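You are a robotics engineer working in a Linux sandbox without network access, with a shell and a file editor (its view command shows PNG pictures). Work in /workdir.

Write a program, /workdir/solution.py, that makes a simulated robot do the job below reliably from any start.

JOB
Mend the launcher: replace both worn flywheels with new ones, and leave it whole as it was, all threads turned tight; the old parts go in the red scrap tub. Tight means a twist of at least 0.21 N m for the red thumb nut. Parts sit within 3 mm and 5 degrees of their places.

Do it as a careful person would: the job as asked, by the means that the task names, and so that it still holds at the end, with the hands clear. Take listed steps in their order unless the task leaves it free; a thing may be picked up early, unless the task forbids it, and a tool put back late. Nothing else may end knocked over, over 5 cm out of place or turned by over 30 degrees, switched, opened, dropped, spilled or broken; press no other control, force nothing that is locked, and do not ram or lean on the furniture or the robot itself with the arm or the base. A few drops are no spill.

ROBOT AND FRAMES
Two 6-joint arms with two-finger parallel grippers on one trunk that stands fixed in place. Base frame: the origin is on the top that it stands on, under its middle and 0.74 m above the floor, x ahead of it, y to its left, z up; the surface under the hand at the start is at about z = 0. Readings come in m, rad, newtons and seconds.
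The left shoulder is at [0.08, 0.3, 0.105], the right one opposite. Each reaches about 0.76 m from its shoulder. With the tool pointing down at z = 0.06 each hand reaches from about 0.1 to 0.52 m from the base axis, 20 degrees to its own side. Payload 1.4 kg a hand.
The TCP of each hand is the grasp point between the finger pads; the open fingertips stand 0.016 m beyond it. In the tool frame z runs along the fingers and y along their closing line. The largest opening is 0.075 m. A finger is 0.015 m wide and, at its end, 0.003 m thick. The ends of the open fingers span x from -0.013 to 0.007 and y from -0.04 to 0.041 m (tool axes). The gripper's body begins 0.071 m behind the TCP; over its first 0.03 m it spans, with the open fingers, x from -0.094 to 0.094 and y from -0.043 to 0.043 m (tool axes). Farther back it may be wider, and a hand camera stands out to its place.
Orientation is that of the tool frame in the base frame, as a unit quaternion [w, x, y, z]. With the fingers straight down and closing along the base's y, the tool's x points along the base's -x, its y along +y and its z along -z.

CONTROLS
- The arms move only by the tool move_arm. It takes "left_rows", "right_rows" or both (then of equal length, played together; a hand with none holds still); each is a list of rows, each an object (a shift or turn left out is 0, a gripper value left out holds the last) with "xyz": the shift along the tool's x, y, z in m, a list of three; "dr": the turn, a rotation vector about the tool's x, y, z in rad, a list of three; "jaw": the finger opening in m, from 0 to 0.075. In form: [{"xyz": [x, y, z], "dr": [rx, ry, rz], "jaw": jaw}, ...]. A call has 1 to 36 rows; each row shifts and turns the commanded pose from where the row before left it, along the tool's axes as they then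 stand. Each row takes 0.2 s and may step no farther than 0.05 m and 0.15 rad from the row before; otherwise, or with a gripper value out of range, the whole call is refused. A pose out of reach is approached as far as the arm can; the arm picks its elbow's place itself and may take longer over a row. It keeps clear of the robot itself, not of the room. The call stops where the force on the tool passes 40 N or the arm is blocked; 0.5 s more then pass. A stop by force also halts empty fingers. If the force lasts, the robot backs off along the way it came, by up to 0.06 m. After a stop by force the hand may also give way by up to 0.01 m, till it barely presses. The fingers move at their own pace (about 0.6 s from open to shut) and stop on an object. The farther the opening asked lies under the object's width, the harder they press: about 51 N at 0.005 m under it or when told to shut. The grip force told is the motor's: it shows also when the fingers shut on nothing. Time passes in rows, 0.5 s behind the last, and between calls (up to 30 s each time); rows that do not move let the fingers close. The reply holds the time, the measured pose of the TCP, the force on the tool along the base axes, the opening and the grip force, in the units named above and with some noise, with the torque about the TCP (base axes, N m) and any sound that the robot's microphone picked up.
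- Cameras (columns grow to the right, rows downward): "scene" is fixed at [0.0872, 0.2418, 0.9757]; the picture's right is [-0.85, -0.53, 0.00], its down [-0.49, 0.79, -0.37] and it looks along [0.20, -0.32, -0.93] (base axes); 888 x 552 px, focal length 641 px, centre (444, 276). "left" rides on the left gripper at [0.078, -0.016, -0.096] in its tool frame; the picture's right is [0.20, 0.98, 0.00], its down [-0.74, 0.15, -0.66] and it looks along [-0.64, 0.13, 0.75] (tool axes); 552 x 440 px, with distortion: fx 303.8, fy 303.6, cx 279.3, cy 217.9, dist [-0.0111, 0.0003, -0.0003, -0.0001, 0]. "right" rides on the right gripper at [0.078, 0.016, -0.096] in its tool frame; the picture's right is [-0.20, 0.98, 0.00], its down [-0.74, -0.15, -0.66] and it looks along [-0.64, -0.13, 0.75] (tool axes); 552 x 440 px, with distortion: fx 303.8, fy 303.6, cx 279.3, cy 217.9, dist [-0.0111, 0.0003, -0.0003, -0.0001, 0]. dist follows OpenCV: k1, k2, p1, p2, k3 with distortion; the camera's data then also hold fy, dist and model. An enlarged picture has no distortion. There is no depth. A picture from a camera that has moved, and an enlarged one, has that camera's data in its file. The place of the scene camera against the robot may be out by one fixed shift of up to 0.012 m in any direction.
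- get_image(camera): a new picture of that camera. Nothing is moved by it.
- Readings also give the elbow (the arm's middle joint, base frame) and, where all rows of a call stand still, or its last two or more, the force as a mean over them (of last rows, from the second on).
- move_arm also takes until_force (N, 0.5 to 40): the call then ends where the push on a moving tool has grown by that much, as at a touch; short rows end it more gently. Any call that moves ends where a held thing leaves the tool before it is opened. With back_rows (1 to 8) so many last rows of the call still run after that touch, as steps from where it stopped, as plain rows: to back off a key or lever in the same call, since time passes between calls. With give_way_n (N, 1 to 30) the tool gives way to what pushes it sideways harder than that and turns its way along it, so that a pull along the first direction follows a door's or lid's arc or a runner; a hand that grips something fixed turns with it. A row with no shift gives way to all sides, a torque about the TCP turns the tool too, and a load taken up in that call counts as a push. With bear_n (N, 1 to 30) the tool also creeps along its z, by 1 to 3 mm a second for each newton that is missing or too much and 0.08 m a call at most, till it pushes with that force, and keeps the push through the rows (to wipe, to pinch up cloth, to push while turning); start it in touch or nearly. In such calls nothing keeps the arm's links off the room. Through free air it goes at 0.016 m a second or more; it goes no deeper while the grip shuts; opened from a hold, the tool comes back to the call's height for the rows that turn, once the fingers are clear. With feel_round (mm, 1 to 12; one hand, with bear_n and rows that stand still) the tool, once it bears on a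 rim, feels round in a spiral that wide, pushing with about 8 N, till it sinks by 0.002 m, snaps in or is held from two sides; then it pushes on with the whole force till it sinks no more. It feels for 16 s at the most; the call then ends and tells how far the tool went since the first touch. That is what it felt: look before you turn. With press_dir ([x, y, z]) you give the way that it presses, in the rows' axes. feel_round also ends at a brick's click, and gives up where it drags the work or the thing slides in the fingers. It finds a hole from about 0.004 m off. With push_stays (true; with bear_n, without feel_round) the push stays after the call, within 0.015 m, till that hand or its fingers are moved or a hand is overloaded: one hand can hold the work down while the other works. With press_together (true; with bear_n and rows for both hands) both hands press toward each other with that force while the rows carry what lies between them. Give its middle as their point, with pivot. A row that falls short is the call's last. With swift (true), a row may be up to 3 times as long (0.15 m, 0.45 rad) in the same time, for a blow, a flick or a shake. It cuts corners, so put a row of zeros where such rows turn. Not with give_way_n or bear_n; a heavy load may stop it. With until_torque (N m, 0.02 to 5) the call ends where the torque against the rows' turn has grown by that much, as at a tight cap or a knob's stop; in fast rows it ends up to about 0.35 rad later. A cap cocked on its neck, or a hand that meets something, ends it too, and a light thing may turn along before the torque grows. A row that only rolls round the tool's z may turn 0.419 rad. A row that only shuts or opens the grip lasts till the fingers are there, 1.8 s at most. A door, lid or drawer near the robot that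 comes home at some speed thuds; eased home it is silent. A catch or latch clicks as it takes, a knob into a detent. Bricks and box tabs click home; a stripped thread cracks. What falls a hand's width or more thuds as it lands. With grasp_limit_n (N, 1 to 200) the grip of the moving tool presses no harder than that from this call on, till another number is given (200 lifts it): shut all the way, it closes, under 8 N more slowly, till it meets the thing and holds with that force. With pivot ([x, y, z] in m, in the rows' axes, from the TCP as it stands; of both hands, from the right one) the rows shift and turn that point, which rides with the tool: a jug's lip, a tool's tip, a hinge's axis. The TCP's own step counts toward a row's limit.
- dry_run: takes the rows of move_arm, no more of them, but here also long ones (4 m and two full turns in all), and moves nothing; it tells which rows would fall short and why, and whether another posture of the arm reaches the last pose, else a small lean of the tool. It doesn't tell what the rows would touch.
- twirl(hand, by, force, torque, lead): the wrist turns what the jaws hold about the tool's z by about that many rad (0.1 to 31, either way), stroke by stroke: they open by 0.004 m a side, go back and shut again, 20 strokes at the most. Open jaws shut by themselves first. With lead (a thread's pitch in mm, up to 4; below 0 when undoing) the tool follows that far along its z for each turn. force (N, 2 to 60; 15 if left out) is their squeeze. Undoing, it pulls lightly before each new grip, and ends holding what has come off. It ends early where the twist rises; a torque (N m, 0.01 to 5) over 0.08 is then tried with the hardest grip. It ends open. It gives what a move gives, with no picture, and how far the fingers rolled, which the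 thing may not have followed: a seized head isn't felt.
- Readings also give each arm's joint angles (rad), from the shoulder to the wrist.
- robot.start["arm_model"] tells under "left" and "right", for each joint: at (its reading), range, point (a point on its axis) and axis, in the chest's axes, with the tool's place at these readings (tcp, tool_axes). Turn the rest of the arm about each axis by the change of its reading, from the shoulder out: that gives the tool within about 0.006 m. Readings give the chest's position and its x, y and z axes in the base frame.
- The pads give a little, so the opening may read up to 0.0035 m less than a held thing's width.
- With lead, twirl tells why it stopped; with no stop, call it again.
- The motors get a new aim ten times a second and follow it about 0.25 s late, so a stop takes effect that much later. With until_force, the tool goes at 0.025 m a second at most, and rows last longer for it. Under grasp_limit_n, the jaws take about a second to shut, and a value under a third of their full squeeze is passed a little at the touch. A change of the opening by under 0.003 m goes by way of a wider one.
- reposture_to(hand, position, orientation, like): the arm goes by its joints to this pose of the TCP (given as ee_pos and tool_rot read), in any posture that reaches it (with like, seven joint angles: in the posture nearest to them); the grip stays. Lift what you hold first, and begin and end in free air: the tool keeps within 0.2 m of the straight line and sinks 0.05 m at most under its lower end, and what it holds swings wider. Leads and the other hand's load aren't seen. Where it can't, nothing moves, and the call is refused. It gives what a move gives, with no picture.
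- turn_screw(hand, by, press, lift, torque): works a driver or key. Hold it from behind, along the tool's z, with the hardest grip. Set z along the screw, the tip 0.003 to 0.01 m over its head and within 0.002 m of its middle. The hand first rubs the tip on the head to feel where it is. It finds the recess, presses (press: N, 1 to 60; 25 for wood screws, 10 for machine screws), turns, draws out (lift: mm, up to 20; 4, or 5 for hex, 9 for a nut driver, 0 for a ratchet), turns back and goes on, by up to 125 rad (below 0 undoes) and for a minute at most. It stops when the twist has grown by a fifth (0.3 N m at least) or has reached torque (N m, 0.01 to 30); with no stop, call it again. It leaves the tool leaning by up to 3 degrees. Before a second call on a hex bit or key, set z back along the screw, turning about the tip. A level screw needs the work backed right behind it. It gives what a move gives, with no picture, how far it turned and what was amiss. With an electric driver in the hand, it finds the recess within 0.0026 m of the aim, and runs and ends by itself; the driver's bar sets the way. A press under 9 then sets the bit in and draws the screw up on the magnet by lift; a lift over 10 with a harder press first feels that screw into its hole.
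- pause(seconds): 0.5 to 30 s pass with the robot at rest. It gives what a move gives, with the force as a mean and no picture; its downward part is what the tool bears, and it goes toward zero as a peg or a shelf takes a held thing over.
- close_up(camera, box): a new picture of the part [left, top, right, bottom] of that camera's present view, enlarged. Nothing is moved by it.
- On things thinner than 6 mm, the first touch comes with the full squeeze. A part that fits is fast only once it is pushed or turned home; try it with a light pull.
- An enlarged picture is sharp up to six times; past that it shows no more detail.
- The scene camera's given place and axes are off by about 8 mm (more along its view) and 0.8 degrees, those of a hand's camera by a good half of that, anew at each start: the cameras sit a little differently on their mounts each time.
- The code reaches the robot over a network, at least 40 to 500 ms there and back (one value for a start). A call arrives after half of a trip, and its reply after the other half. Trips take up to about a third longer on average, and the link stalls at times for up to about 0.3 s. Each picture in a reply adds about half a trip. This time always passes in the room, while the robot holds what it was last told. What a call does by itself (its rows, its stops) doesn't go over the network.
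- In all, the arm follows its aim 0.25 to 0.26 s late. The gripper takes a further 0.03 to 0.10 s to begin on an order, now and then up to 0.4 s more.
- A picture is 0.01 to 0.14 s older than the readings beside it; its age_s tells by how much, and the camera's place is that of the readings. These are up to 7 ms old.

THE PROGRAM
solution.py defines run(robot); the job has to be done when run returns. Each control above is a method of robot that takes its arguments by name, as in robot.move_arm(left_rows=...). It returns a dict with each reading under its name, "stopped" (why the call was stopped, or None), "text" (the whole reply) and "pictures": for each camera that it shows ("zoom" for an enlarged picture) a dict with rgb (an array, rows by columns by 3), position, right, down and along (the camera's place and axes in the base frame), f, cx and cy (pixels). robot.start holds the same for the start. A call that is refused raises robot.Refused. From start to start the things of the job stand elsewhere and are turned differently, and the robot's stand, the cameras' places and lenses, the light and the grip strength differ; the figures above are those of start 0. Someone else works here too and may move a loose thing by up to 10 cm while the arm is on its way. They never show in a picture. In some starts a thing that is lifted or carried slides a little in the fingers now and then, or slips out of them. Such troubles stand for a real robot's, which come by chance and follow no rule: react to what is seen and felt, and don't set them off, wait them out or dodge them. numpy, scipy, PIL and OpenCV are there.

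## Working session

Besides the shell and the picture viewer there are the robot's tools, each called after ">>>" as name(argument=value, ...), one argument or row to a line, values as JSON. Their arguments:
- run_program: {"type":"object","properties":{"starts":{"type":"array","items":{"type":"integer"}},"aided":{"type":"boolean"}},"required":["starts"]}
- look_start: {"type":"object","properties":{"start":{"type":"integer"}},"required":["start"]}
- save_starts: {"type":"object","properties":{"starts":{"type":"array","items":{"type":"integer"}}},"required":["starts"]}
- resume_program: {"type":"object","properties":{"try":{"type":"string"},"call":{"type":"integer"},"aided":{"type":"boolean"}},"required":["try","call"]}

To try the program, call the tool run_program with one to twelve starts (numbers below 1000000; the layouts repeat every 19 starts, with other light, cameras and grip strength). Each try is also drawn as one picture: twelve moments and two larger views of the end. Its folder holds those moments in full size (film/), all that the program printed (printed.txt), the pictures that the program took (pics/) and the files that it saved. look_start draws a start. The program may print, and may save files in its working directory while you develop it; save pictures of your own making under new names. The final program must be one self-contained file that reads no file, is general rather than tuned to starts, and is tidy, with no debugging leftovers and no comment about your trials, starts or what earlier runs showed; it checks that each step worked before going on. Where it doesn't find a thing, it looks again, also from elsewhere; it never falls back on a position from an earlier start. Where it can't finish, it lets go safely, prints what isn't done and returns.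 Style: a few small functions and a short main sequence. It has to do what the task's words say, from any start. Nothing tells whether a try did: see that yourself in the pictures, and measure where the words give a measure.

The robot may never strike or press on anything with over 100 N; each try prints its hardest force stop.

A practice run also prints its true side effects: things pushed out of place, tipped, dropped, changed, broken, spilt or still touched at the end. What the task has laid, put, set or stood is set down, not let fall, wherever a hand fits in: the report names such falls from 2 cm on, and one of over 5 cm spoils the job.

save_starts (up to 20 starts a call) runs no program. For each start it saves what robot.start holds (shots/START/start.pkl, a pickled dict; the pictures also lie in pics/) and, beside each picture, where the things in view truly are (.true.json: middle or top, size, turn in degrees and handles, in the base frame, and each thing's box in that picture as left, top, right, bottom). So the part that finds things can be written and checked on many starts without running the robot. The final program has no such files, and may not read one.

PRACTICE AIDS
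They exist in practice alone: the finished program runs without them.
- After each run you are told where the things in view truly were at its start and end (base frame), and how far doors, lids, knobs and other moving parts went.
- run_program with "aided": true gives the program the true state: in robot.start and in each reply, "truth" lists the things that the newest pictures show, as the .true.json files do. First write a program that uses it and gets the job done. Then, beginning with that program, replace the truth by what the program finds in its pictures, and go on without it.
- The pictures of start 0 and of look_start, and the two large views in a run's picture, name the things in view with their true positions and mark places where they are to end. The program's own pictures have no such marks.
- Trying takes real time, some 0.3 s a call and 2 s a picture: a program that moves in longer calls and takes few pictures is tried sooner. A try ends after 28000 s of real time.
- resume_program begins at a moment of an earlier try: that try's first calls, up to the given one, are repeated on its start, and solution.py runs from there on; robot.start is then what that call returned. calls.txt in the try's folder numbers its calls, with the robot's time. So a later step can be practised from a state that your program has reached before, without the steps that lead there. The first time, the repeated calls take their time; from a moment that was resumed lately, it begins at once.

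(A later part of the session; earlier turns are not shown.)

```bash
cd /workdir && cat src/a_*.py src/b_*.py src/c_*.py src/d_*.py
```

```text
"""Mend the launcher: nuts and guard off, worn wheels to the tub, new wheels on, guard and nuts back.

Poses are 4x4 matrices in the base frame; lengths are in m, angles in rad.
"""
from collections import namedtuple
from contextlib import suppress

import cv2
import numpy as np
from scipy.spatial.transform import Rotation

UP = np.array([0.0, 0.0, 1.0])


class Trouble(Exception):
    """A step did not work, and may be tried again."""


class Stopped(Trouble):
    """A move ended early."""


class GiveUp(Exception):
    """The job cannot be finished."""


# ---------------------------------------------------------------- poses

def pose(place=(0, 0, 0), turn=(0, 0, 0)):
    """The pose(s) with this place and rotation vector."""
    place, turn = np.broadcast_arrays(np.asarray(place, float), np.asarray(turn, float))
    T = np.tile(np.eye(4), place.shape[:-1] + (1, 1))
    T[..., :3, :3] = Rotation.from_rotvec(turn.reshape(-1, 3).copy()).as_matrix().reshape(turn.shape + (3,))
    T[..., :3, 3] = place
    return T


def framed(place, axes):
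    return pose(place, Rotation.from_matrix(np.transpose(axes)).as_rotvec())


def twist(T):
    """Place and rotation vector of a pose as one 6-vector."""
    return np.r_[T[:3, 3], Rotation.from_matrix(T[:3, :3]).as_rotvec()]


def inv(T):
    return np.linalg.inv(T)


def turned(by):
    """The pose(s) turned about the vertical."""
    return pose(turn=np.multiply.outer(by, UP))


def rotate(T, v):
    return np.einsum("...ij,...j->...i", T[..., :3, :3], v)


def apply(T, points):
    return rotate(T, points) + T[..., :3, 3]


def adjoint(T):
    """Carries a small twist from the frame T to the frame that T is given in."""
    R = T[:3, :3]
    return np.block([[R, np.cross(T[:3, 3], R.T).T], [np.zeros((3, 3)), R]])


def about(point, turn):
    return pose(point, turn) @ pose(-np.asarray(point))


def raised(T, height):
    return pose(np.multiply.outer(height, UP)) @ T


def heading(T):
    return np.arctan2(T[..., 1, 0], T[..., 0, 0])


def upright(T):
    return pose(T[..., :3, 3]) @ turned(heading(T))


def apart(A, B):
    """The level distance between two poses."""
    return np.linalg.norm(A[..., :2, 3] - B[..., :2, 3], axis=-1)


def spread(*sigmas):
    return np.diag(np.square(sigmas))


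def angle(axis, u, v):
    """The turn about a unit axis that takes u toward v."""
    return np.arctan2(np.cross(u, v) @ axis, np.sum(u * v, -1) - (u @ axis) * (v @ axis))


def between(A, B, step, swing):
    """Evenly spaced poses after A up to B."""
    d = twist(inv(A) @ B)
    n = int(np.ceil(max(np.linalg.norm(d[:3]) / step, np.linalg.norm(d[3:]) / swing, 1e-6)))
    parts = np.outer(np.arange(1, n + 1) / n, d)
    return A @ pose(parts[:, :3], parts[:, 3:])


# ---------------------------------------------------------------- arm kinematics

class Arm:
    """Base turn, three parallel hinges and two wrist joints whose axes cross."""
    JOINTS = [0, 1, 3, 4, 5, 6]
    MARGIN = np.array([0.05, 0.05, 0.05, 0.06, 0.1, 0.08])
    LEAST_BEND = 0.55

    def __init__(self, start, side):
        model, chest = start["arm_model"][side], np.array(start["chest position"])
        self.at, limits, points, axes = (np.array(model[k])[self.JOINTS] for k in ("at", "range", "point", "axis"))
        self.low, self.high = limits[:, 0] + self.MARGIN, limits[:, 1] - self.MARGIN
        self.low[2] = self.LEAST_BEND
        self.points, self.axes = points + chest, axes / np.linalg.norm(axes, axis=1)[:, None]
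        self.tool = framed(model["tcp"] + chest, model["tool_axes"])
        self.wrist = self.points[5] + self.axes[5] * ((self.points[4] - self.points[5]) @ self.axes[5])

    def turn(self, joint, by):
        return about(self.points[joint], np.multiply.outer(by, self.axes[joint]))

    def forward(self, q):
        T = self.tool
        for joint in reversed(range(6)):
            T = self.turn(joint, q[..., joint] - self.at[joint]) @ T
        return T

    def inverse(self, T):
        """Joint angles for the tool pose(s) T, elbow up; the elbow is straight where T is too far."""
        (base, shoulder, elbow, hinge), (up, across, _, _, sway, roll) = self.points[:4], self.axes
        G = T @ inv(self.tool)
        q0 = angle(up, np.cross(across, UP), apply(G, self.wrist) - base)
        G = self.turn(0, -q0) @ G
        aim = rotate(G, roll)
        lean = np.arcsin(np.clip(aim @ across, -1, 1)) - np.arcsin(roll @ across)
        q4 = lean * np.sign(np.cross(sway, roll) @ across)
        pitch = angle(across, rotate(self.turn(4, q4), roll), aim)
        q5 = angle(roll, across, rotate(self.turn(4, -q4) @ self.turn(1, -pitch) @ G, across))
        span = apply(G, self.wrist) + rotate(self.turn(1, pitch), hinge - self.wrist) - shoulder
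        upper, fore = elbow - shoulder, hinge - elbow
        bend = (np.sum(span ** 2, -1) - upper @ upper - fore @ fore) / (2 * np.linalg.norm(upper) * np.linalg.norm(fore))
        q2 = np.arccos(np.clip(bend, -1, 1)) - angle(across, upper, fore)
        q1 = angle(across, apply(self.turn(2, q2), hinge) - shoulder, span)
        return self.at + np.stack([q0, q1, q2, pitch - q1 - q2, q4, q5], -1)


# ---------------------------------------------------------------- shapes

# A convex piece, with the colours inside and outside its outline; one without colours only hides others.
Part = namedtuple("Part", "points inside outside weight", defaults=("", "", 1.0))
# Seen from above: half length, half width, corner radius and height of the outline, and bands of
# (colours, from, to) by their distance from that outline, below 0 inside it.
Pattern = namedtuple("Pattern", "length width corner height bands")
# Width between the pads, height of their touch, its distance beyond the TCP, and the way from the pin's top to the seat.
Grip = namedtuple("Grip", "width height depth entry")
Kind = namedtuple("Kind", "name parts pattern grip", defaults=(None,))


def block(length, width, low, high, x=0.0, y=0.0):
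    return np.array([[x + i * length, y + j * width, z] for i in (-1, 1) for j in (-1, 1) for z in (low, high)])


def drum(radius, low, high, x=0.0):
    a = np.linspace(0, 2 * np.pi, 60, endpoint=False)
    return np.vstack([np.c_[x + radius * np.cos(a), radius * np.sin(a), np.full(60, z)] for z in (low, high)])


def rounded(length, width, corner, height):
    return np.vstack([drum(corner, 0, 0)[:60:3] + c for c in block(length - corner, width - corner, height, height)[::2]])


def flywheel(name, colour, hub_edge, tyre_edge, weight):
    parts = [Part(drum(0.0167, 0.0202, 0.0202), *hub_edge, weight),
             Part(np.vstack([drum(0.026, 0.0013, 0.0187), drum(0.0247, 0, 0.02)]), *tyre_edge, weight)]
    bands = [(colour, -0.009, -0.001), ("light paler", -0.021, -0.012), ("wood light red", 0.01, 0.018)]
    return Kind(name, parts, Pattern(0.026, 0.026, 0.026, 0.02, bands), Grip(0.052, 0.012, 0.008, 0.034))


STUD, SHAFT = 0.11, 0.051
STUD_TOP, SHAFT_TOP = 0.124, 0.093
PITCH, THREAD = 0.00125, 0.0075

NEW = flywheel("new flywheel", "green", ("light wood dark", "green"), ("green", "wood light dark red orange"), 1.0)
WORN = flywheel("worn flywheel", "dark dimmer", ("paler", "dimmer"), ("dark light", "wood red orange paler"), 0.3)
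NUT = Kind("thumb nut", [Part(drum(0.01465, 0.004, 0.0139), "red", "orange wood light dark", 0.3)],
           Pattern(0.015, 0.015, 0.015, 0.011, [("red", -0.01, -0.002), ("orange wood light dark", 0.007, 0.013)]),
           Grip(0.03, 0.011, 0.01, 0.016))
GUARD = Kind("guard", [Part(block(0.1278, 0.0258, 0.0002, 0.0078), "orange", "wood light")],
             Pattern(0.128, 0.026, 0, 0.006, [("orange red", -0.026, -0.003), ("wood light dark", 0.006, 0.016)]),
             Grip(0.052, 0.005, 0.0125, 0.024))
TUB = Kind("scrap tub", [Part(np.vstack([rounded(0.0795, 0.0495, 0.0125, 0.035), rounded(0.0745, 0.045, 0.008, 0)]),
                              "red orange", "wood light dark", 0.3)],
           Pattern(0.08, 0.05, 0.01, 0.02, [("red", -0.016, -0.002), ("wood light dark", 0.014, 0.026)]))
TUB_WALLS = [block(0.08, 0.003, 0, 0.035, y=y) for y in (-0.047, 0.047)] + \
            [block(0.003, 0.05, 0, 0.035, x=x) for x in (-0.077, 0.077)]
LAUNCHER = Kind("launcher",
                [Part(drum(0.004, 0.1, STUD_TOP, x)) for x in (-STUD, STUD)] +
                [Part(drum(0.008, 0.012, 0.1, x)) for x in (-STUD, STUD)] +
                [Part(drum(0.004, 0.059, SHAFT_TOP, x)) for x in (-SHAFT, SHAFT)] +
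                [Part(drum(0.021, 0.012, 0.058, x)) for x in (-SHAFT, SHAFT)] +
                [Part(block(0.005, 0.064, 0.012, 0.048, x)) for x in (-0.013, 0.013)] +
                [Part(block(0.1296, 0.0594, 0.012, 0.012), "light", "wood")],
                Pattern(0.13, 0.06, 0, 0.012, [("light", -0.018, -0.002), ("wood", 0.008, 0.018)]))

# The edges of both fingers that the left hand's camera sees, with the jaws shut (tool frame).
FINGER_EDGES = np.array([
    [[5.91, -21.58, -46.04], [5.57, -7.82, -12.4], [5.57, -2.81, 15.58], [2.29, -0.83, 18.31],
     [-10.19, 0.13, 10.66], [-59.26, -2.94, -45.61]],
    [[-48.69, 1.78, -33.37], [-7.26, -0.43, 13.91], [4.31, 0.01, 15.35], [5.69, 2.38, 15.34],
     [5.94, 7.07, -12.46], [6.25, 19.63, -43.32]]]) / 1000


def underside(kind):
    length, width = kind.pattern[:2]
    if length == width:
        return drum(width, 0, 0)[:60:2]
    return np.array([[x, y, 0] for x in np.linspace(-length, length, 27) for y in (-width, 0, width)])


def finger_edges(side, opening):
    edges = FINGER_EDGES + np.multiply.outer([[-opening / 2], [opening / 2]], [0, 1, 0])
    return edges if side == "left" else edges[::-1, ::-1] * [1, -1, 1]


def hand_points(opening):
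    """Points on the fingers and under the gripper's body (tool frame)."""
    points = [[x, y, -0.066] for x in np.linspace(-0.094, 0.094, 13) for y in np.linspace(-0.055, 0.055, 7)]
    for z in (0.016, 0.008, 0.0, -0.01, -0.02, -0.032, -0.046):
        back = np.interp(z, [-0.046, 0.016], [-0.059, -0.007])
        thick = np.interp(z, [-0.046, -0.012, 0.016], [0.022, 0.008, 0.003])
        points += [[x, side * (opening / 2 + y), z] for x in np.linspace(back, 0.006, int(2.5 - back / 0.01))
                   for y in (0, thick) for side in (-1, 1)]
    return np.array(points)


# ---------------------------------------------------------------- pictures

Fit = namedtuple("Fit", "pose weight good shown")
UPPER_ROWS = 200


def wood_colour(pictures):
    """The table's colour as one camera shows it."""
    rgb = np.concatenate([p["rgb"][:UPPER_ROWS:4, ::4].reshape(-1, 3) for p in pictures]) + 1.0
    warm, yellow = np.log(rgb[:, :2] / rgb[:, 1:]).T
    return np.median(rgb[(abs(warm - 0.28) < 0.2) & (abs(yellow - 0.38) < 0.18)], 0)


def sample(image, pixels):
    pixels = pixels.astype(np.float32)
    return cv2.remap(image, pixels[..., 0], pixels[..., 1], cv2.INTER_LINEAR)


def across(pixels, normals, offsets):
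    """Rows of pixels along the normals of an edge."""
    return pixels[:, None] + offsets[..., None] * normals[:, None]


def in_front(points, near=0.02):
    """A convex piece, cut off just before the lens."""
    kept, cut = points[points[:, 2] > near, None], points[points[:, 2] <= near]
    ends = kept + (cut - kept) * (near - kept[..., 2:]) / (cut - kept)[..., 2:]
    return np.vstack([kept[:, 0], ends.reshape(-1, 3)])


class View:
    """A picture sorted into colours, with its lens. Points are given in the camera's frame."""

    def __init__(self, picture, wood):
        self.focal = np.array([picture["f"], picture.get("fy", picture["f"])])
        self.centre = np.array([picture["cx"], picture["cy"]]) - 0.5
        self.dist = picture.get("dist", np.zeros(5))
        self.image = picture["rgb"].astype(np.float32)
        r, g, b = cv2.split(cv2.GaussianBlur(self.image, (0, 0), 0.7) * np.float32([130, 95, 62] / wood) + 5)
        warm, yellow, self.brightness = np.log(r / g), np.log(g / b), np.log(r + g + b)
        tint, relief = warm + yellow, self.brightness - cv2.GaussianBlur(self.brightness, (0, 0), 4)
        vivid = (warm > 0.3) & (warm > 0.17 + 0.6 * yellow) | (warm > 0.36) & (tint > 1)
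        plain = (abs(warm - 0.15) < 0.35) & (abs(yellow - 0.25) < 0.37) & ~vivid
        self.colours = {
            "orange": vivid & (yellow > 0.55 * warm),
            "red": vivid & (yellow <= 0.55 * warm) & (yellow > -0.05),
            "green": (warm < -0.25) & (yellow > 0.3),
            "wood": plain & (tint >= 0.41) & (tint <= 1) & (r > 60),
            "light": plain & (tint < 0.41) & (g > 82),
        }
        self.colours["dark"] = (warm < 0.55) & ~np.any(list(self.colours.values()), 0)
        self.colours.update(paler=relief > 0.04, dimmer=relief < -0.04)
        self.hidden = np.zeros(r.shape, np.uint8)

    def mask(self, colours, hidden):
        return (np.any([self.colours[name] for name in colours.split()], 0) & (hidden == 0)).astype(np.float32)

    def pixels(self, points):
        x, y = np.moveaxis(points[..., :2] / np.maximum(points[..., 2:], 0.002), -1, 0)
        (k1, k2, p1, p2, k3), rr = self.dist, np.minimum(x * x + y * y, 3)
        k = 1 + rr * (k1 + rr * (k2 + rr * k3))
        bent = [x * k + 2 * p1 * x * y + p2 * (rr + 2 * x * x), y * k + p1 * (rr + 2 * y * y) + 2 * p2 * x * y]
        return np.clip(np.stack(bent, -1) * self.focal + self.centre, -9000, 9000)

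    def cover(self, hidden, points, margin=3):
        """Marks what a convex piece hides."""
        points = in_front(points)
        if len(points):
            hull = cv2.convexHull(self.pixels(points).astype(np.int32))
            cv2.fillConvexPoly(hidden, hull, 1)
            cv2.polylines(hidden, [hull], True, 1, 2 * margin + 1)

    def cover_fingers(self, fingers):
        for finger in fingers:
            edge = self.pixels(finger)
            (left, top), (right, low) = edge[0] + [-60, 60], edge[-1] + 60
            shape = np.vstack([edge, [[right, low], [right, 999], [left, 999], [left, top]]]).astype(np.int32)
            cv2.fillPoly(self.hidden, [shape], 1)
            cv2.polylines(self.hidden, [shape], True, 1, 5)
        self.hidden[int(self.centre[1] + 0.38 * self.focal[1]):] = 1

    def outline(self, points, hidden):
        """Points, pixels and outward normals along the visible outline of a convex piece."""
        points = in_front(points)
        if len(points) < 3:
            return np.zeros((0, 3)), np.zeros((0, 2)), np.zeros((0, 2))
        rays = points / points[:, 2:]
        order = cv2.convexHull(np.float32(1000 * rays[:, :2]), returnPoints=False)[:, 0]
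        order = np.r_[order, order[0]]
        sides = np.diff(rays[order, :2], axis=0)
        lengths = np.linalg.norm(sides, axis=1) + 1e-12
        run = np.r_[0, np.cumsum(lengths)]
        marks = np.arange(2, run[-1] * self.focal[0], 4) / self.focal[0]
        side = np.searchsorted(run, marks) - 1
        x, y, nearness = (np.interp(marks, run, v[order]) for v in (rays[:, 0], rays[:, 1], 1 / points[:, 2]))
        edge = np.c_[x, y, np.ones_like(x)] / nearness[:, None]
        pixels, normals = self.pixels(edge), (sides[:, ::-1] * [1, -1] / lengths[:, None])[side]
        shown = ((pixels > 3) & (pixels < np.array(hidden.shape[::-1]) - 4)).all(1)
        shown[shown] = hidden[tuple(pixels[shown].astype(int).T[::-1])] == 0
        return edge[shown], pixels[shown], normals[shown]

    def sharpen(self, pixels, normals):
        """Moves pixels along their normals to the middle of the change of colour there."""
        for _ in range(2):
            colours = sample(self.image, across(pixels, normals, np.arange(-3, 3.1, 0.5)))
            inner, outer = colours[:, :2].mean(1, keepdims=True), colours[:, -2:].mean(1, keepdims=True)
            share = ((colours - outer) * (inner - outer)).sum(2) / (((inner - outer) ** 2).sum(2) + 1e-6)
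            pixels = pixels + normals * np.clip(6.5 * (np.clip(share, -0.2, 1.2).mean(1) - 0.5), -1.5, 1.5)[:, None]
        return pixels

    def borders(self, part, pixels, normals, reach):
        """Where the part's inside colour meets its outside colour near each pixel, and whether it does."""
        offsets, n = np.arange(-reach - 4.0, reach + 5), 2 * reach + 1
        inner, outer = (sample(self.mask(colours, self.hidden), across(pixels, normals, offsets))
                        for colours in (part.inside, part.outside))
        score = sum(inner[:, k:k + n] for k in (0, 1, 2)) * sum(outer[:, k:k + n] for k in (6, 7, 8)) / 9
        best = (score + 0.1 * (inner[:, 3:3 + n] + outer[:, 5:5 + n]) - 0.3 * abs(offsets[4:-4]) / (reach + 3)).argmax(1)
        return self.sharpen(pixels + (best - reach)[:, None] * normals, normals), score[range(len(best)), best] > 0.6

    def align(self, T, prior, doubt, points, pixels, normals, weights, reach):
        """Robust least squares for the pose T that lays points on edges; doubt is the prior's covariance."""
        firm = inv(doubt)
        for step in range(6):
            seen = apply(T, points)
            miss = ((self.pixels(seen) - pixels) * normals).sum(1)
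            slope = normals * self.focal / seen[:, 2:]
            slope = np.c_[slope, -(slope * seen[:, :2]).sum(1) / seen[:, 2]] @ T[:3, :3]
            J, scale = np.c_[slope, np.cross(points, slope)], max(0.6, reach / (3 + step))
            weighted = J.T * weights / (1 + (miss / scale) ** 2) ** 2 / max(1, scale) ** 2
            change = -np.linalg.solve(weighted @ J + firm, weighted @ miss + firm @ twist(inv(prior) @ T))
            T = T @ pose(change[:3], change[3:])
        return T, weighted @ J, int((abs(miss) < 1.2).sum())

    def fit(self, parts, prior, doubt, start=None, reaches=(20, 10, 5, 3)):
        """Fits the outlines of a thing's parts, upper ones first, to the picture."""
        result = Fit(prior if start is None else start, np.zeros((6, 6)), 0, 0)
        for reach in reaches:
            T, hidden, matches, shown = result.pose, self.hidden.copy(), [], 0
            for part in parts:
                edge, pixels, normals = self.outline(apply(T, part.points), hidden)
                self.cover(hidden, apply(T, part.points))
                if part.inside and len(edge):
                    pixels, found = self.borders(part, pixels, normals, reach)
                    matches.append([v[found] for v in (apply(inv(T), edge), pixels, normals,
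                                                       np.full(len(edge), part.weight))])
                    shown += len(edge)
            if not matches:
                return result._replace(good=0, shown=0)
            result = Fit(*self.align(T, prior, doubt, *map(np.concatenate, zip(*matches)), reach), shown)
        return result

    def fit_mount(self, given, fingers):
        """The camera's true pose in the tool frame, from where it sees the fingers."""
        def edge_points(T):
            ends = zip(fingers[:, :-1].reshape(-1, 3), fingers[:, 1:].reshape(-1, 3))
            points, normals = [], []
            for a, b in ends:
                dx, dy = self.pixels(apply(T, b)) - self.pixels(apply(T, a))
                n = int(np.clip(np.hypot(dx, dy) / 4, 2, 12))
                points += list(np.linspace(a, b, n + 2)[1:-1])
                normals += [np.array([dy, -dx]) / np.hypot(dx, dy)] * n
            return np.array(points), np.array(normals)

        def contrast(pixels, step):
            return sample(self.brightness, pixels + step) - sample(self.brightness, pixels - step)

        prior = inv(given)
        points, normals = edge_points(prior)
        shifts = np.mgrid[-9:9.1:0.6, -9:9.1:0.6, -15:15.1:1.2].reshape(3, -1).T / 1000
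        score = np.clip(contrast(self.pixels(apply(prior, points) + shifts[:, None]), 2 * normals), -0.5, 0.5).mean(1)
        T = pose(shifts[score.argmax()]) @ prior
        doubt = adjoint(given) @ spread(0.003, 0.003, 0.005, 0.005, 0.005, 0.005) @ adjoint(given).T
        for reach in (4, 3, 2):
            pixels, offsets = self.pixels(apply(T, points)), np.arange(-reach, reach + 0.1, 0.5)
            steps = contrast(across(pixels, normals, offsets), 1.5 * normals[:, None])
            pixels, found = self.sharpen(pixels + offsets[steps.argmax(1), None] * normals, normals), steps.max(1) > 0.15
            T, _, _ = self.align(T, prior, doubt, points[found], pixels[found], normals[found], 8.0, reach)
        return inv(T)

    def from_above(self, camera, cells, colours, hidden):
        """At each of a level grid of cells: 1 where it shows these colours, -1 where others, 0 where unseen."""
        offsets = cells - camera[:3, 3]
        steep = np.linalg.norm(offsets[..., :2], axis=-1) < -2.4 * offsets[..., 2]
        signs = 2 * self.mask(colours, hidden) - (hidden == 0)
        return sample(signs, self.pixels(offsets @ camera[:3, :3])) * steep

    def spot(self, camera, pattern, base, cells, wanted):
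        """Score and place of the best match of a pattern that stands at height base on one of the wanted cells."""
        cell = cells[1, 0, 0] - cells[0, 0, 0]
        maps = [self.from_above(camera, cells + (base + pattern.height) * UP, colours, self.hidden)
                for colours, _, _ in pattern.bands]
        half = int((pattern.length + 0.03) / cell)
        grid, best = np.moveaxis(np.mgrid[-half:half + 1, -half:half + 1] * cell, 0, -1), (0.0, None)
        if (maps[0] > 0.5).sum() < 10:
            return best
        for yaw in [0] if pattern.length == pattern.width else np.radians(range(0, 180, 5)):
            beyond = abs(grid @ turned(yaw)[:2, :2]) - [pattern.length, pattern.width] + pattern.corner
            distance = np.linalg.norm(np.maximum(beyond, 0), axis=-1) + np.minimum(beyond.max(-1), 0) - pattern.corner
            kernels = [(distance >= low) & (distance <= high) for _, low, high in pattern.bands]
            scores = [cv2.filter2D(m, -1, k / k.sum(), borderType=cv2.BORDER_CONSTANT) for m, k in zip(maps, kernels)]
            score = (np.min(scores, 0) + np.mean(scores, 0)) / 2 * wanted
            if score.max() > best[0]:
                best = score.max(), pose(cells.reshape(-1, 3)[score.argmax()] + base * UP, yaw * UP)
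        return best


# ---------------------------------------------------------------- hands

def camera_pose(picture):
    return framed(picture["position"], [picture["right"], picture["down"], picture["along"]])


def pointing_down(place, yaw=0.0, tilt=0.0):
    """A tool pose with the fingers down and tilted forward about their closing line."""
    return pose(place) @ turned(yaw) @ pose(turn=[0, np.pi - tilt, 0])


class Hand:
    """An arm with its gripper and camera. It is given true poses, and allows for the errors of its readings."""
    LEANS = np.array(sorted(np.arange(-0.6, 1.2, 0.02), key=abs))

    def __init__(self, robot, side):
        self.robot, self.side, self.arm = robot, side, Arm(robot.start, side)
        self.outward = 1 if side == "left" else -1
        self.errors = np.zeros(9)  # six joint offsets and a shift of the base
        self.sent = self.wood = None
        self.load = self.hold = None  # what it holds, and the tool's pose in that thing's frame
        self.missed = []  # poses that it did not get to
        self.take(robot.start)
        self.mount = inv(self.arm.forward(self.q)) @ camera_pose(robot.start["pictures"][side])

    def take(self, reply):
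        w, *xyz = reply[self.side + "_tool_rot"]
        self.q = self.arm.inverse(pose(reply[self.side + "_ee_pos"], Rotation.from_quat([*xyz, w]).as_rotvec()))
        self.opening, self.twist, self.text = reply[self.side + "_width"], reply[self.side + "_moment"][2], reply["text"]

    def at(self, q, errors=None):
        errors = self.errors if errors is None else errors
        return pose(errors[6:]) @ self.arm.forward(q + errors[:6])

    @property
    def tool(self):
        return self.at(self.q)

    def joints(self, T):
        return self.arm.inverse(pose(-self.errors[6:]) @ T) - self.errors[:6]

    def slack(self, T):
        """How far the pose(s) T keep the joints from their limits; below 0 is out of reach."""
        q = self.joints(T)
        return np.minimum(q - self.arm.low, self.arm.high - q).min(-1)

    def polar(self, T):
        x, y = np.moveaxis(T[..., :2, 3] - self.arm.points[0, :2], -1, 0)
        return np.hypot(x, y), np.arctan2(y, x)

    def clear_of_base(self, T):
        """Whether at the pose(s) T the camera and the backs of the fingers keep off the arm's own base."""
        corners = pose([[0.09, -0.018 * self.outward, -0.11], [0, 0.057, -0.046], [0, -0.057, -0.046]])
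        return (self.polar(T[..., None, :, :] @ corners)[0].min(-1) > 0.077) | (T[..., 2, 3] > 0.1)

    def station(self, radius, azimuth, height, roll=0.0, tilt=0.0):
        """A tool pose given about the arm's base."""
        place = self.arm.points[0] * [1, 1, 0] + [radius * np.cos(azimuth), radius * np.sin(azimuth), height]
        return pointing_down(place, azimuth + roll, tilt)

    def leaned(self, T):
        """The pose(s) T, leaned about the TCP as little as it takes to reach them."""
        axis = rotate(turned(self.polar(T)[1]), [0, -1, 0])
        options = about(T[..., None, :3, 3], self.LEANS[:, None] * axis[..., None, :]) @ T[..., None, :, :]
        best = np.minimum(self.slack(options), 0).argmax(-1)
        return np.take_along_axis(options, best[..., None, None, None], -3)[..., 0, :, :]

    def play(self, *steps, catch_up=0.0, swing=0.14, **options):
        """Goes through poses; a number sets the jaws. It first makes up for this share of the tool's lag."""
        here, rows = self.arm.forward(self.q), []
        sent = here if self.sent is None else self.sent @ pose(*np.split(catch_up * twist(inv(self.sent) @ here), 2))
        for step in steps:
            if np.isscalar(step):
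                rows.append({"jaw": float(step)})
                continue
            for T in between(sent, self.arm.forward(self.joints(step)), 0.045, swing):
                shift, turn = np.split(twist(inv(sent) @ T), 2)
                rows.append({"xyz": shift.round(4).tolist(), "dr": turn.round(3).tolist()})  # as the robot rounds them
                sent = sent @ pose(*rows[-1].values())
        self.sent = None
        for first in range(0, len(rows), 36):
            reply = self.robot.move_arm(**{self.side + "_rows": rows[first:first + 36]}, **options)
            self.take(reply)
            if reply["stopped"]:
                raise Stopped(f"the {self.side} hand was stopped ({reply['stopped']})")
        self.sent = None if "out of reach" in self.text else sent

    def miss(self, T):
        """The shift and turn, in the base axes, that the tool lacks to T."""
        return np.r_[T[:3, 3] - self.tool[:3, 3], twist(T @ inv(self.tool))[3:]]

    def settle(self, T, within):
        """Comes down on T till it is there; always from above, so that friction acts the same way."""
        self.missed.append(T)
        for _ in range(6):
            self.play(raised(T, 0.01), raised(T, 0.004), T, T, T, catch_up=0.7)
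            miss = self.miss(T)
            if np.linalg.norm(miss[:2]) < within and abs(miss[2]) < 2 * within and max(abs(miss[3:])) < 10 * within:
                break
        if np.linalg.norm(miss[:2]) > 0.004 or abs(miss[2]) > 0.007:
            raise Trouble(f"the {self.side} hand does not get to its place")
        self.missed.pop()

    def steady_twist(self):
        self.take(self.robot.pause(seconds=0.5))
        return self.twist

    def shoot(self):
        return self.robot.get_image(camera=self.side)["pictures"][self.side], self.q, self.opening

    def get_to_know(self, shots):
        """Learns the camera's colours and how it sits on the gripper."""
        self.wood = wood_colour([picture for picture, _, _ in shots])
        mounts = [View(picture, self.wood).fit_mount(self.mount, finger_edges(self.side, opening))
                  for picture, _, opening in shots]
        change = np.median([twist(inv(self.mount) @ mount) for mount in mounts], 0)
        self.mount = self.mount @ pose(change[:3], change[3:])

    def view(self, shot=None):
        picture, q, opening = shot or self.shoot()
        view = View(picture, self.wood)
        view.hand, view.q = self, q
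        view.cover_fingers(apply(inv(self.mount), finger_edges(self.side, opening)))
        return view

    def holds(self, thing):
        return abs(self.opening - thing.kind.grip.width + 0.001) < 0.004

    def check_load(self, view):
        """Measures how the load lies in the fingers, and marks what it hides."""
        parts, T, A = self.load.kind.parts, inv(self.hold @ self.mount), adjoint(self.hold)
        if not self.holds(self.load):
            raise Trouble(f"the {self.load.name} slipped out of the fingers")
        fit = view.fit(parts, T, A @ spread(0.003, 0.0004, 0.003, 0.015, 0.06, 0.01) @ A.T, reaches=(30, 15, 8, 4, 3))
        if fit.good >= max(14, 0.4 * fit.shown):
            self.hold = inv(self.mount @ fit.pose)
        view.cover(view.hidden, apply(inv(self.hold @ self.mount), parts[-1].points), 5)

    def camera(self, view, errors=None):
        return self.at(view.q, errors) @ self.mount
```

```bash
cd /workdir && cat src/e_*.py src/f_*.py src/g_*.py
```

```text
# ---------------------------------------------------------------- what is known of the bench

CELL = 0.002
CELLS = np.stack(np.broadcast_arrays(*np.mgrid[-0.12:0.68:CELL, -0.8:0.8:CELL], 0.0), -1)
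GAPS = np.arange(0, 0.0241, 0.004)


def cell_of(points):
    index = np.rint((points[..., :2] - CELLS[0, 0, :2]) / CELL).astype(np.int32)
    return np.clip(index, 0, np.int32(CELLS.shape[:2]) - 1)


def footprint(points):
    mask = np.zeros(CELLS.shape[:2], np.uint8)
    return cv2.fillConvexPoly(mask, cv2.convexHull(cell_of(points)[:, ::-1].copy()), 1)


def grown(image, by):
    size = 2 * round(by / CELL) + 1
    return cv2.dilate(image, cv2.getStructuringElement(cv2.MORPH_ELLIPSE, (size, size)))


class Thing:
    """Its place is where it was last known, None while it is held. Its seat is its pose on the launcher or tub."""

    def __init__(self, kind, seat=None, on=None):
        self.kind, self.name, self.seat, self.on = kind, kind.name, seat, on
        self.place, self.lost = None, False


class Bench:
    """The things, the free table, and a Kalman filter of both hands' errors and the launcher's x, y and yaw."""
    HAND_DOUBT = [0.02, 0.015, 0.015, 0.05, 0.05, 0.05, 0.012, 0.012, 0.008]
    LOOK_NOISE = spread(0.001, 0.001, 0.001, 0.005, 0.005, 0.005)
    LOOSE = spread(0.02, 0.02, 0.004, 0.012, 0.012, 0.15)

    def __init__(self, robot):
        self.hands = [Hand(robot, "left"), Hand(robot, "right")]
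        self.state, self.doubt = np.zeros(21), spread(*self.HAND_DOUBT, *self.HAND_DOUBT, 0.05, 0.05, 0.2)
        self.hands[0].errors, self.hands[1].errors = self.state[:9], self.state[9:18]
        self.launcher, self.tub = Thing(LAUNCHER), Thing(TUB)
        self.guard = Thing(GUARD, pose([0, 0, 0.1]), self.launcher)
        self.nuts = [Thing(NUT, pose([x, 0, 0.108]), self.launcher) for x in (-STUD, STUD)]
        self.worn = [Thing(WORN, pose([x, 0, 0.059]), self.launcher) for x in (-SHAFT, SHAFT)]
        self.new = [Thing(NEW, wheel.seat) for wheel in self.worn]
        self.things = [*self.nuts, self.guard, *self.worn, *self.new, self.tub, self.launcher]
        self.bare, self.busy = np.zeros(CELLS.shape[:2], bool), None

    def set_place(self, thing, place):
        thing.place, thing.lost = place, False
        for rider in self.things:
            if rider.on is thing:
                self.set_place(rider, place @ rider.seat)

    def launcher_pushed(self, by=0.002):
        self.doubt[18:, 18:] += spread(by, by, 5 * by)

    def parts(self, thing):
        """The parts of a thing; the launcher's include whatever sits on it."""
        if thing is not self.launcher:
            return thing.kind.parts
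        riders = [part._replace(points=apply(rider.seat, part.points))
                  for rider in self.things if rider.on is thing for part in rider.kind.parts]
        return sorted(riders + LAUNCHER.parts, key=lambda part: -part.points[:, 2].mean())

    def expected(self, view, thing):
        """The thing's pose in the camera's frame, its slopes to the filter's state, and its covariance."""
        hand = view.hand

        def relative(state):
            place = pose([*state[18:20], 0], state[20] * UP) if thing is self.launcher else thing.place
            return inv(hand.camera(view, state[:9] if hand is self.hands[0] else state[9:18])) @ place

        T = relative(self.state)
        J = np.transpose([twist(inv(T) @ relative(self.state + step)) for step in 1e-5 * np.eye(21)]) / 1e-5
        A = adjoint(inv(hand.mount @ T))
        return T, J, J @ self.doubt @ J.T + A @ self.LOOK_NOISE @ A.T

    def spot(self, view, thing, near=None):
        """Score and place of the best match for a thing; a match close to the place near counts for more."""
        covered = self.guard.on is thing
        pattern, base = (GUARD.pattern, self.guard.seat[2, 3]) if covered else (thing.kind.pattern, 0.0)
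        cells = CELLS[::2, ::2]
        wanted = np.ones(cells.shape[:2])
        if near is not None:
            wanted -= np.minimum(np.linalg.norm(cells - near[:3, 3] * [1, 1, 0], axis=-1), 0.3)
        for twin in self.things:
            if twin is not thing and twin.kind is thing.kind and twin.place is not None and not twin.lost:
                wanted *= np.linalg.norm(cells[..., :2] - twin.place[:2, 3], axis=-1) > 1.5 * pattern.length
        score, place = view.spot(view.hand.camera(view), pattern, base, cells, wanted)
        if place is None:
            return 0.0, None
        flipped = near is not None and np.cos(heading(place) - heading(near)) < 0
        return score, raised(place, -base) @ turned(np.pi * flipped)

    def locate(self, view, thing, close=False):
        """Sets the thing's place from a picture, and tells how sure that is (m); None if it isn't seen.

        From close by, a little of the launcher's outline will do if it is where it was expected.
        """
        camera, parts = view.hand.camera(view), self.parts(thing)
        T, _, doubt = self.expected(view, thing)
        score, spotted = self.spot(view, thing, camera @ T)
        starts = [T] + ([inv(camera) @ spotted] if score > 0.3 else [])
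        fit = max((view.fit(parts, start, doubt + self.LOOSE) for start in starts), key=lambda fit: fit.good)
        as_expected = close and np.linalg.norm(twist(inv(T) @ fit.pose)[:3]) < 0.015
        if fit.good < max(0.5 * fit.shown, 60 if thing is self.launcher and not as_expected else 14):
            return None
        if thing is self.launcher:
            after = self.learn(view, fit)
        else:
            self.set_place(thing, upright(camera @ fit.pose))
            after = inv(inv(doubt + self.LOOSE) + 0.3 * fit.weight)
        arm = thing.kind.pattern.length - thing.kind.pattern.width
        return np.sqrt(after[0, 0] + after[1, 1] + after[5, 5] * arm ** 2)

    def learn(self, view, fit):
        """Updates the filter from a fit of the launcher; returns the covariance of where it was seen."""
        T, J, doubt = self.expected(view, self.launcher)
        miss, weight = twist(inv(T) @ fit.pose), 0.3 * fit.weight
        if miss @ weight @ np.linalg.solve(np.eye(6) + doubt @ weight, miss) > 40:
            self.launcher_pushed(max(0.003, np.linalg.norm(miss[:2]), abs(miss[5]) / 5))
            T, J, doubt = self.expected(view, self.launcher)
        fit, before = view.fit(self.parts(self.launcher), T, doubt, fit.pose, (4, 3)), self.state.copy()
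        for _ in range(3):
            gain = self.doubt @ J.T @ inv(doubt)
            self.state[:] = before + gain @ (twist(inv(T) @ fit.pose) + J @ (self.state - before))
            T, J, doubt = self.expected(view, self.launcher)
        gain, after = self.doubt @ J.T @ inv(doubt), inv(inv(doubt) + 0.3 * fit.weight)
        self.doubt -= gain @ (doubt - after) @ gain.T
        self.set_place(self.launcher, view.hand.camera(view) @ fit.pose)
        return after

    def find(self, views, thing):
        """Looks through pictures for a thing, wherever it is; tells whether it was found."""
        near = thing.place
        matches = sorted(((*self.spot(view, thing, near), view) for view in views), key=lambda match: -match[0])
        for score, place, view in matches:
            if score < 0.35:
                break
            thing.place = place
            if thing is self.launcher:
                self.state[18:] = *place[:2, 3], heading(place)
                self.launcher_pushed(0.01)
            if self.locate(view, thing):
                return True
        thing.place = near
        return False

    def off_seat(self, view, thing):
        """How far a thing stands off its seat on the launcher, just located in this picture; None if not seen."""
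        above = [part._replace(points=apply(inv(thing.seat), part.points), inside="")
                 for part in self.parts(self.launcher) if part.points[:, 2].min() > thing.seat[2, 3] + 0.003
                 and abs(part.points[:, 0].mean() - thing.seat[0, 3]) > 0.01]
        T, sway = inv(view.hand.camera(view)) @ thing.place, 0.05 if thing.kind is GUARD else 0.003
        doubt = spread(0.0005, 0.0005, 0.01, sway, sway, 0.003)
        fit = max((view.fit(above + thing.kind.parts, T, doubt, T @ pose(rise * UP)) for rise in (0, 0.012, 0.03)),
                  key=lambda fit: fit.good)
        if fit.good < 14 or fit.good < 0.5 * fit.shown:
            return None
        return apply(inv(T) @ fit.pose, underside(thing.kind))[:, 2].max()

    def note_table(self, view):
        """Marks where the picture shows bare table, and where something coloured that isn't known."""
        camera, hidden = view.hand.camera(view), view.hidden.copy()
        for thing in self.things:
            if thing.place is not None:
                view.cover(hidden, apply(inv(camera) @ thing.place, np.vstack([p.points for p in thing.kind.parts])), 8)
        self.bare |= view.from_above(camera, CELLS, "wood", hidden) > 0.9
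        self.bare &= view.from_above(camera, CELLS, "green red orange", hidden) < 0.9

    def heights(self, without=None):
        """Maps of how high things stand within each of GAPS of a cell; the unknown counts as standing."""
        known, owned = np.full(CELLS.shape[:2], -1, np.float32), np.zeros(CELLS.shape[:2], np.uint8)
        for thing in self.things:
            if thing.place is not None:
                for points in TUB_WALLS if thing is self.tub else [part.points for part in thing.kind.parts]:
                    points = apply(thing.place, points)
                    mask = footprint(points)
                    owned |= mask
                    if thing is not without:
                        known[mask > 0] = np.maximum(known[mask > 0], points[:, 2].max())
        free = cv2.morphologyEx(self.bare | grown(owned, 0.046), cv2.MORPH_CLOSE, np.ones((7, 7)))
        depth = CELL * cv2.distanceTransform(1 - free, cv2.DIST_L2, 5)
        known = np.where(free, known, np.minimum(0.03 + 2 * depth, 0.07))
        leaflets = cv2.morphologyEx(1 - free, cv2.MORPH_OPEN, np.ones((21, 61))) & (CELLS[..., 0] > 0.35)
        behind = CELL * np.cumsum(np.maximum.accumulate(leaflets), 0)
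        known = np.maximum(known, np.where(behind > 0, np.minimum(0.02 + 2.3 * behind, 0.28), -1))
        robot = [drum(0.055, 0, 0.5)]
        for hand in self.hands:
            base = hand.arm.points[0] * [1, 1, 0]
            robot += [drum(0.04, 0, 0.16) + base, block(0.05, 0.112, 0, 0.04) + base]
        for points in robot:
            known = np.maximum(known, np.where(footprint(points), points[:, 2].max(), -1))
        return np.array([grown(np.float32(known), gap) for gap in GAPS])


def tightness(heights, poses, points):
    """0 where points riding on each pose have ample room to their sides, up to 1 where they touch something."""
    points = points @ np.swapaxes(poses[..., :3, :3], -1, -2) + poses[..., None, :3, 3]
    i, j = np.moveaxis(cell_of(points), -1, 0)
    return np.mean([(points[..., 2] < height[i, j]).any(-1) for height in heights], 0)


# ---------------------------------------------------------------- choosing hands, holds and places

ROLLS = np.arange(-2.2, 2.21, 0.1)
TILTS = np.arange(-0.3, 0.71, 0.1)


def holds(kind):
    """The tool poses, in a thing's frame, in which it may be gripped."""
    return [pointing_down(kind.grip.height * UP, yaw, tilt) @ pose(-kind.grip.depth * UP)
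            for tilt in TILTS for yaw in ((0, np.pi) if kind is GUARD else (0,))]


def tilt_of(hold):
    return np.arccos(min(1, -hold[2, 2]))


def tools(hand, kind, hold, places, rolls=ROLLS):
    """For each place the tool poses that hold a thing there; a round one may be held from any side."""
    if kind is GUARD:
        return upright(places)[..., None, :, :] @ hold
    return pose(places[..., None, :3, 3]) @ turned(np.add.outer(hand.polar(places)[1], rolls)) @ hold


def is_seat(place):
    return place[2, 3] > 0.05


def awkwardness(heights, hand, kind, hold, places):
    """The cost of each of those tool poses; infinite if out of reach or in the way of something."""
    poses = tools(hand, kind, hold, places)
    lift = kind.grip.entry + 0.01 if is_seat(places[0]) else 0.03
    slack = np.minimum(hand.slack(poses), hand.slack(raised(poses, lift)))
    cost, reached = np.full(slack.shape, np.inf), (slack > 0) & hand.clear_of_base(poses)
    tight = tightness(heights, poses[reached], hand_points(kind.grip.width + 0.012))
    cost[reached] = np.where(tight < 1, 3 * tight ** 2, np.inf) + np.maximum(0, 1 - slack[reached] / 0.2) ** 2
    for T in hand.missed:
        cost += 0.6 * np.maximum(0, 1 - np.linalg.norm((poses - T) * [1, 1, 1, 10], axis=(-1, -2)) ** 2)
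    return cost


def widest_arc(cost):
    """The first and last index of the longest run of rolls that are easy enough to turn a nut through."""
    edges = np.flatnonzero(np.diff(np.r_[0, cost < 1, 0])).reshape(-1, 2)
    return max(edges - [0, 1], key=np.ptp, default=(0, 0))


def costs(heights, hand, kind, hold, places):
    """As awkwardness, but a nut on its stud is met in the middle of the arc that the hand can turn through."""
    cost = awkwardness(heights, hand, kind, hold, places)
    if kind is NUT and is_seat(places[0]):
        first, last = widest_arc(cost[0])
        cost[:] = np.inf
        if last - first >= 6:
            cost[0, (first + last) // 2] = 30 / (last - first)
    return cost + 2 * tilt_of(hold)


def table_spots(bench, thing):
    x, y = np.mgrid[0.12:0.43:0.025, -0.55:0.56:0.025].reshape(2, -1)
    yaws = np.radians(range(0, 360, 15) if thing.kind is GUARD else [0])
    spots = (pose(np.c_[x, y, 0 * x])[:, None] @ turned(yaws)).reshape(-1, 4, 4)
    free = tightness(bench.heights(thing), spots, underside(thing.kind)) == 0
    free &= np.min([hand.polar(spots)[0] for hand in bench.hands], 0) > 0.17
    return spots[free & (apart(spots, bench.tub.place) > TUB.pattern.width + 0.02)]


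def tub_spots(bench, thing):
    spots = bench.tub.place @ pose(np.array([[x, 0, 0.004] for x in (-0.04, -0.033, 0.033, 0.04)]))
    return spots[tightness(bench.heights(thing), spots, underside(thing.kind)) < 0.9]


def seat_spots(bench, thing):
    return (bench.launcher.place @ thing.seat)[None]


def plan(bench, thing, spots):
    """The hand and hold that take a thing to one of the spots (None: anywhere on the table).

    If there is none, it gives the hand and hold for a first leg, and the spots from which the rest can be done.
    """
    heights, grips = bench.heights(thing), [(hand, hold) for hand in bench.hands for hold in holds(thing.kind)]

    def rate(places, wanted=np.zeros(len(grips))):
        return np.array([costs(heights, hand, thing.kind, hold, places).min(1) + extra if extra < np.inf
                         else np.full(len(places), np.inf) for (hand, hold), extra in zip(grips, wanted)])

    take = rate(thing.place[None])[:, 0]
    if spots is not None and not len(spots):
        raise Trouble(f"there is no room for the {thing.name}")
    give = 0 * np.isinf(take) if spots is None else rate(spots).min(1)
    if min(take + give) < np.inf:
        return *grips[np.argmin(take + give)], None
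    stops = table_spots(bench, thing)
    onward = rate(stops, give).min(0)
    both = rate(stops, take) + onward
    if both.min() == np.inf:
        raise Trouble(f"no hand can take the {thing.name} there")
    best = both.min(1).argmin()
    return *grips[best], stops[both[best] < both.min() + 0.3]


# ---------------------------------------------------------------- moving about and looking

SAFE_HEIGHT = 0.19
OPEN = 0.075
# Radius, azimuth and roll about an arm's base, counted outward.
SURVEY = [(0.2, 0.6, 1.2), (0.2, 0.6, 0.5), (0.2, 0.6, -0.2), (0.2, 0.1, 0), (0.2, -0.6, 0.9),
          (0.25, -0.8, 0), (0.3, -0.8, -0.9), (0.2, -0.6, -1.2), (0.2, 0, -1.2)]
# Shifts of the hand, backward, sideways and up, for another look at the same thing.
VIEWPOINTS = [(0, 0, 0), (-0.03, 0, 0.03), (0, 0.07, 0.02), (0, -0.07, 0.02), (0.05, 0, 0.05)]


def crossing(hand, goal, height):
    """The level part of a way to the goal: nearly straight, but clear of the arm's base."""
    ends = np.array([hand.tool, goal])
    ends = hand.leaned(raised(ends, np.maximum(0, height - ends[:, 2, 3])))
    (q0, q1), ((r0, r1), (a0, a1)) = hand.joints(ends), hand.polar(ends)
    share = np.linspace(0, 1, 2 + int(max(abs(q1 - q0)) / 0.11))
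    way = hand.at(q0 + share[:, None] * (q1 - q0))
    radius, azimuth = hand.polar(way)
    straight = (r0 + share * (r1 - r0)) * np.cos((a1 - a0) / 2) / np.cos((a1 - a0) * (share - 0.5))
    way[:, :2, 3] += (np.maximum(straight, min(r0, r1, 0.22)) - radius)[:, None] * np.c_[np.cos(azimuth), np.sin(azimuth)]
    way[:, 2, 3] = np.interp(share, (0, 1), ends[:, 2, 3])
    return hand.leaned(way)


def column(hand, T, height):
    """The way straight up from T to a height."""
    rises = np.linspace(0, height - T[2, 3], 1 + int(abs(height - T[2, 3]) / 0.03 + 0.9))
    return hand.leaned(raised(T, rises))


def travel(bench, hand, goal):
    """Goes up, across on the lowest clear level, and down to the goal, leaning where it must."""
    points, heights = hand_points(hand.opening), bench.heights()
    if hand.load:
        points = np.vstack([points, apply(inv(hand.hold), underside(hand.load.kind))])
    levels = (SAFE_HEIGHT,) if bench.launcher.place is None else (0.07, 0.11, 0.15, 0.17, 0.19, 0.21, 0.23)
    ways = [crossing(hand, goal, height) for height in levels]
    way = min(ways, key=lambda way: tightness(heights, raised(way, -0.025), points).max() + way[:, 2, 3].mean())
    up, down = column(hand, hand.tool, way[0, 2, 3]), column(hand, goal, way[-1, 2, 3])[::-1]
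    hand.play(*up[1:], *way[1:], *down[1:], catch_up=0.3)


def come_down(bench, hand, T, within):
    if apart(hand.tool, T) > 0.015:
        travel(bench, hand, raised(T, 0.025))
    hand.settle(T, within)


def park(bench, hand):
    aside = hand.station(0.2, 0.9 * hand.outward, SAFE_HEIGHT)
    if apart(hand.tool, aside) > 0.04:
        travel(bench, hand, aside)


def survey(bench, farther):
    """Takes pictures of the whole table with each hand in turn."""
    views = []
    for hand in bench.hands:
        park(bench, hand)
    for hand in bench.hands:
        shots = []
        hand.play(OPEN)
        for radius, azimuth, roll in SURVEY:
            travel(bench, hand, hand.station(radius + farther, (azimuth + 4 * farther) * hand.outward,
                                             SAFE_HEIGHT, roll * hand.outward))
            shots.append(hand.shoot())
        if hand.wood is None:
            hand.get_to_know(shots)
        views += [hand.view(shot) for shot in shots]
        park(bench, hand)
    return views


def search(bench, thing, views=()):
    """Finds a thing in the pictures at hand, else in new ones; gives the pictures that showed it."""
    for farther in (0.0, 0.05, -0.04):
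        views = views or survey(bench, farther)
        if bench.find(views, thing):
            return views
        views = ()
    raise GiveUp(f"the {thing.name} is not to be found")


def calibrate(bench, hand):
    """Looks at the launcher with the wrist at several rolls, which shows the errors of the hand's readings."""
    radius, azimuth = min(hand.polar(nut.place) for nut in bench.nuts)
    for back, height, roll in ((0.04, 0.19, -0.9), (0.0, 0.17, 0.0), (0.02, 0.175, 0.9)):
        travel(bench, hand, hand.station(min(radius, 0.42) - back, azimuth, height, roll * hand.outward))
        bench.locate(hand.view(), bench.launcher)
    park(bench, hand)


def look(bench, hand, target, near):
    """Locates the target from the pose near, else from round about, and checks the load.

    It gives how far the target stands off its seat, if it is on the launcher.
    """
    seated = target is not None and target.on is bench.launcher
    missing = anchor = bench.launcher if seated else target
    for shift in VIEWPOINTS:
        travel(bench, hand, pose(rotate(turned(heading(near)), shift)) @ near)
        view = hand.view()
        if hand.load:
            hand.check_load(view)
        doubt = bench.locate(view, anchor, close=True) if anchor else 0.0
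        bench.note_table(view)
        if doubt is None:
            continue
        seen = bench.off_seat(view, target) if seated else 0.0
        if seen is None:
            missing = missing and target
            continue
        missing, rise = None, seen
        if doubt < (0.0012 if anchor is bench.launcher else 0.003):
            break
    if missing:
        missing.lost, missing.on = True, None
        raise Trouble(f"the {missing.name} is not where it was")
    return rise
```

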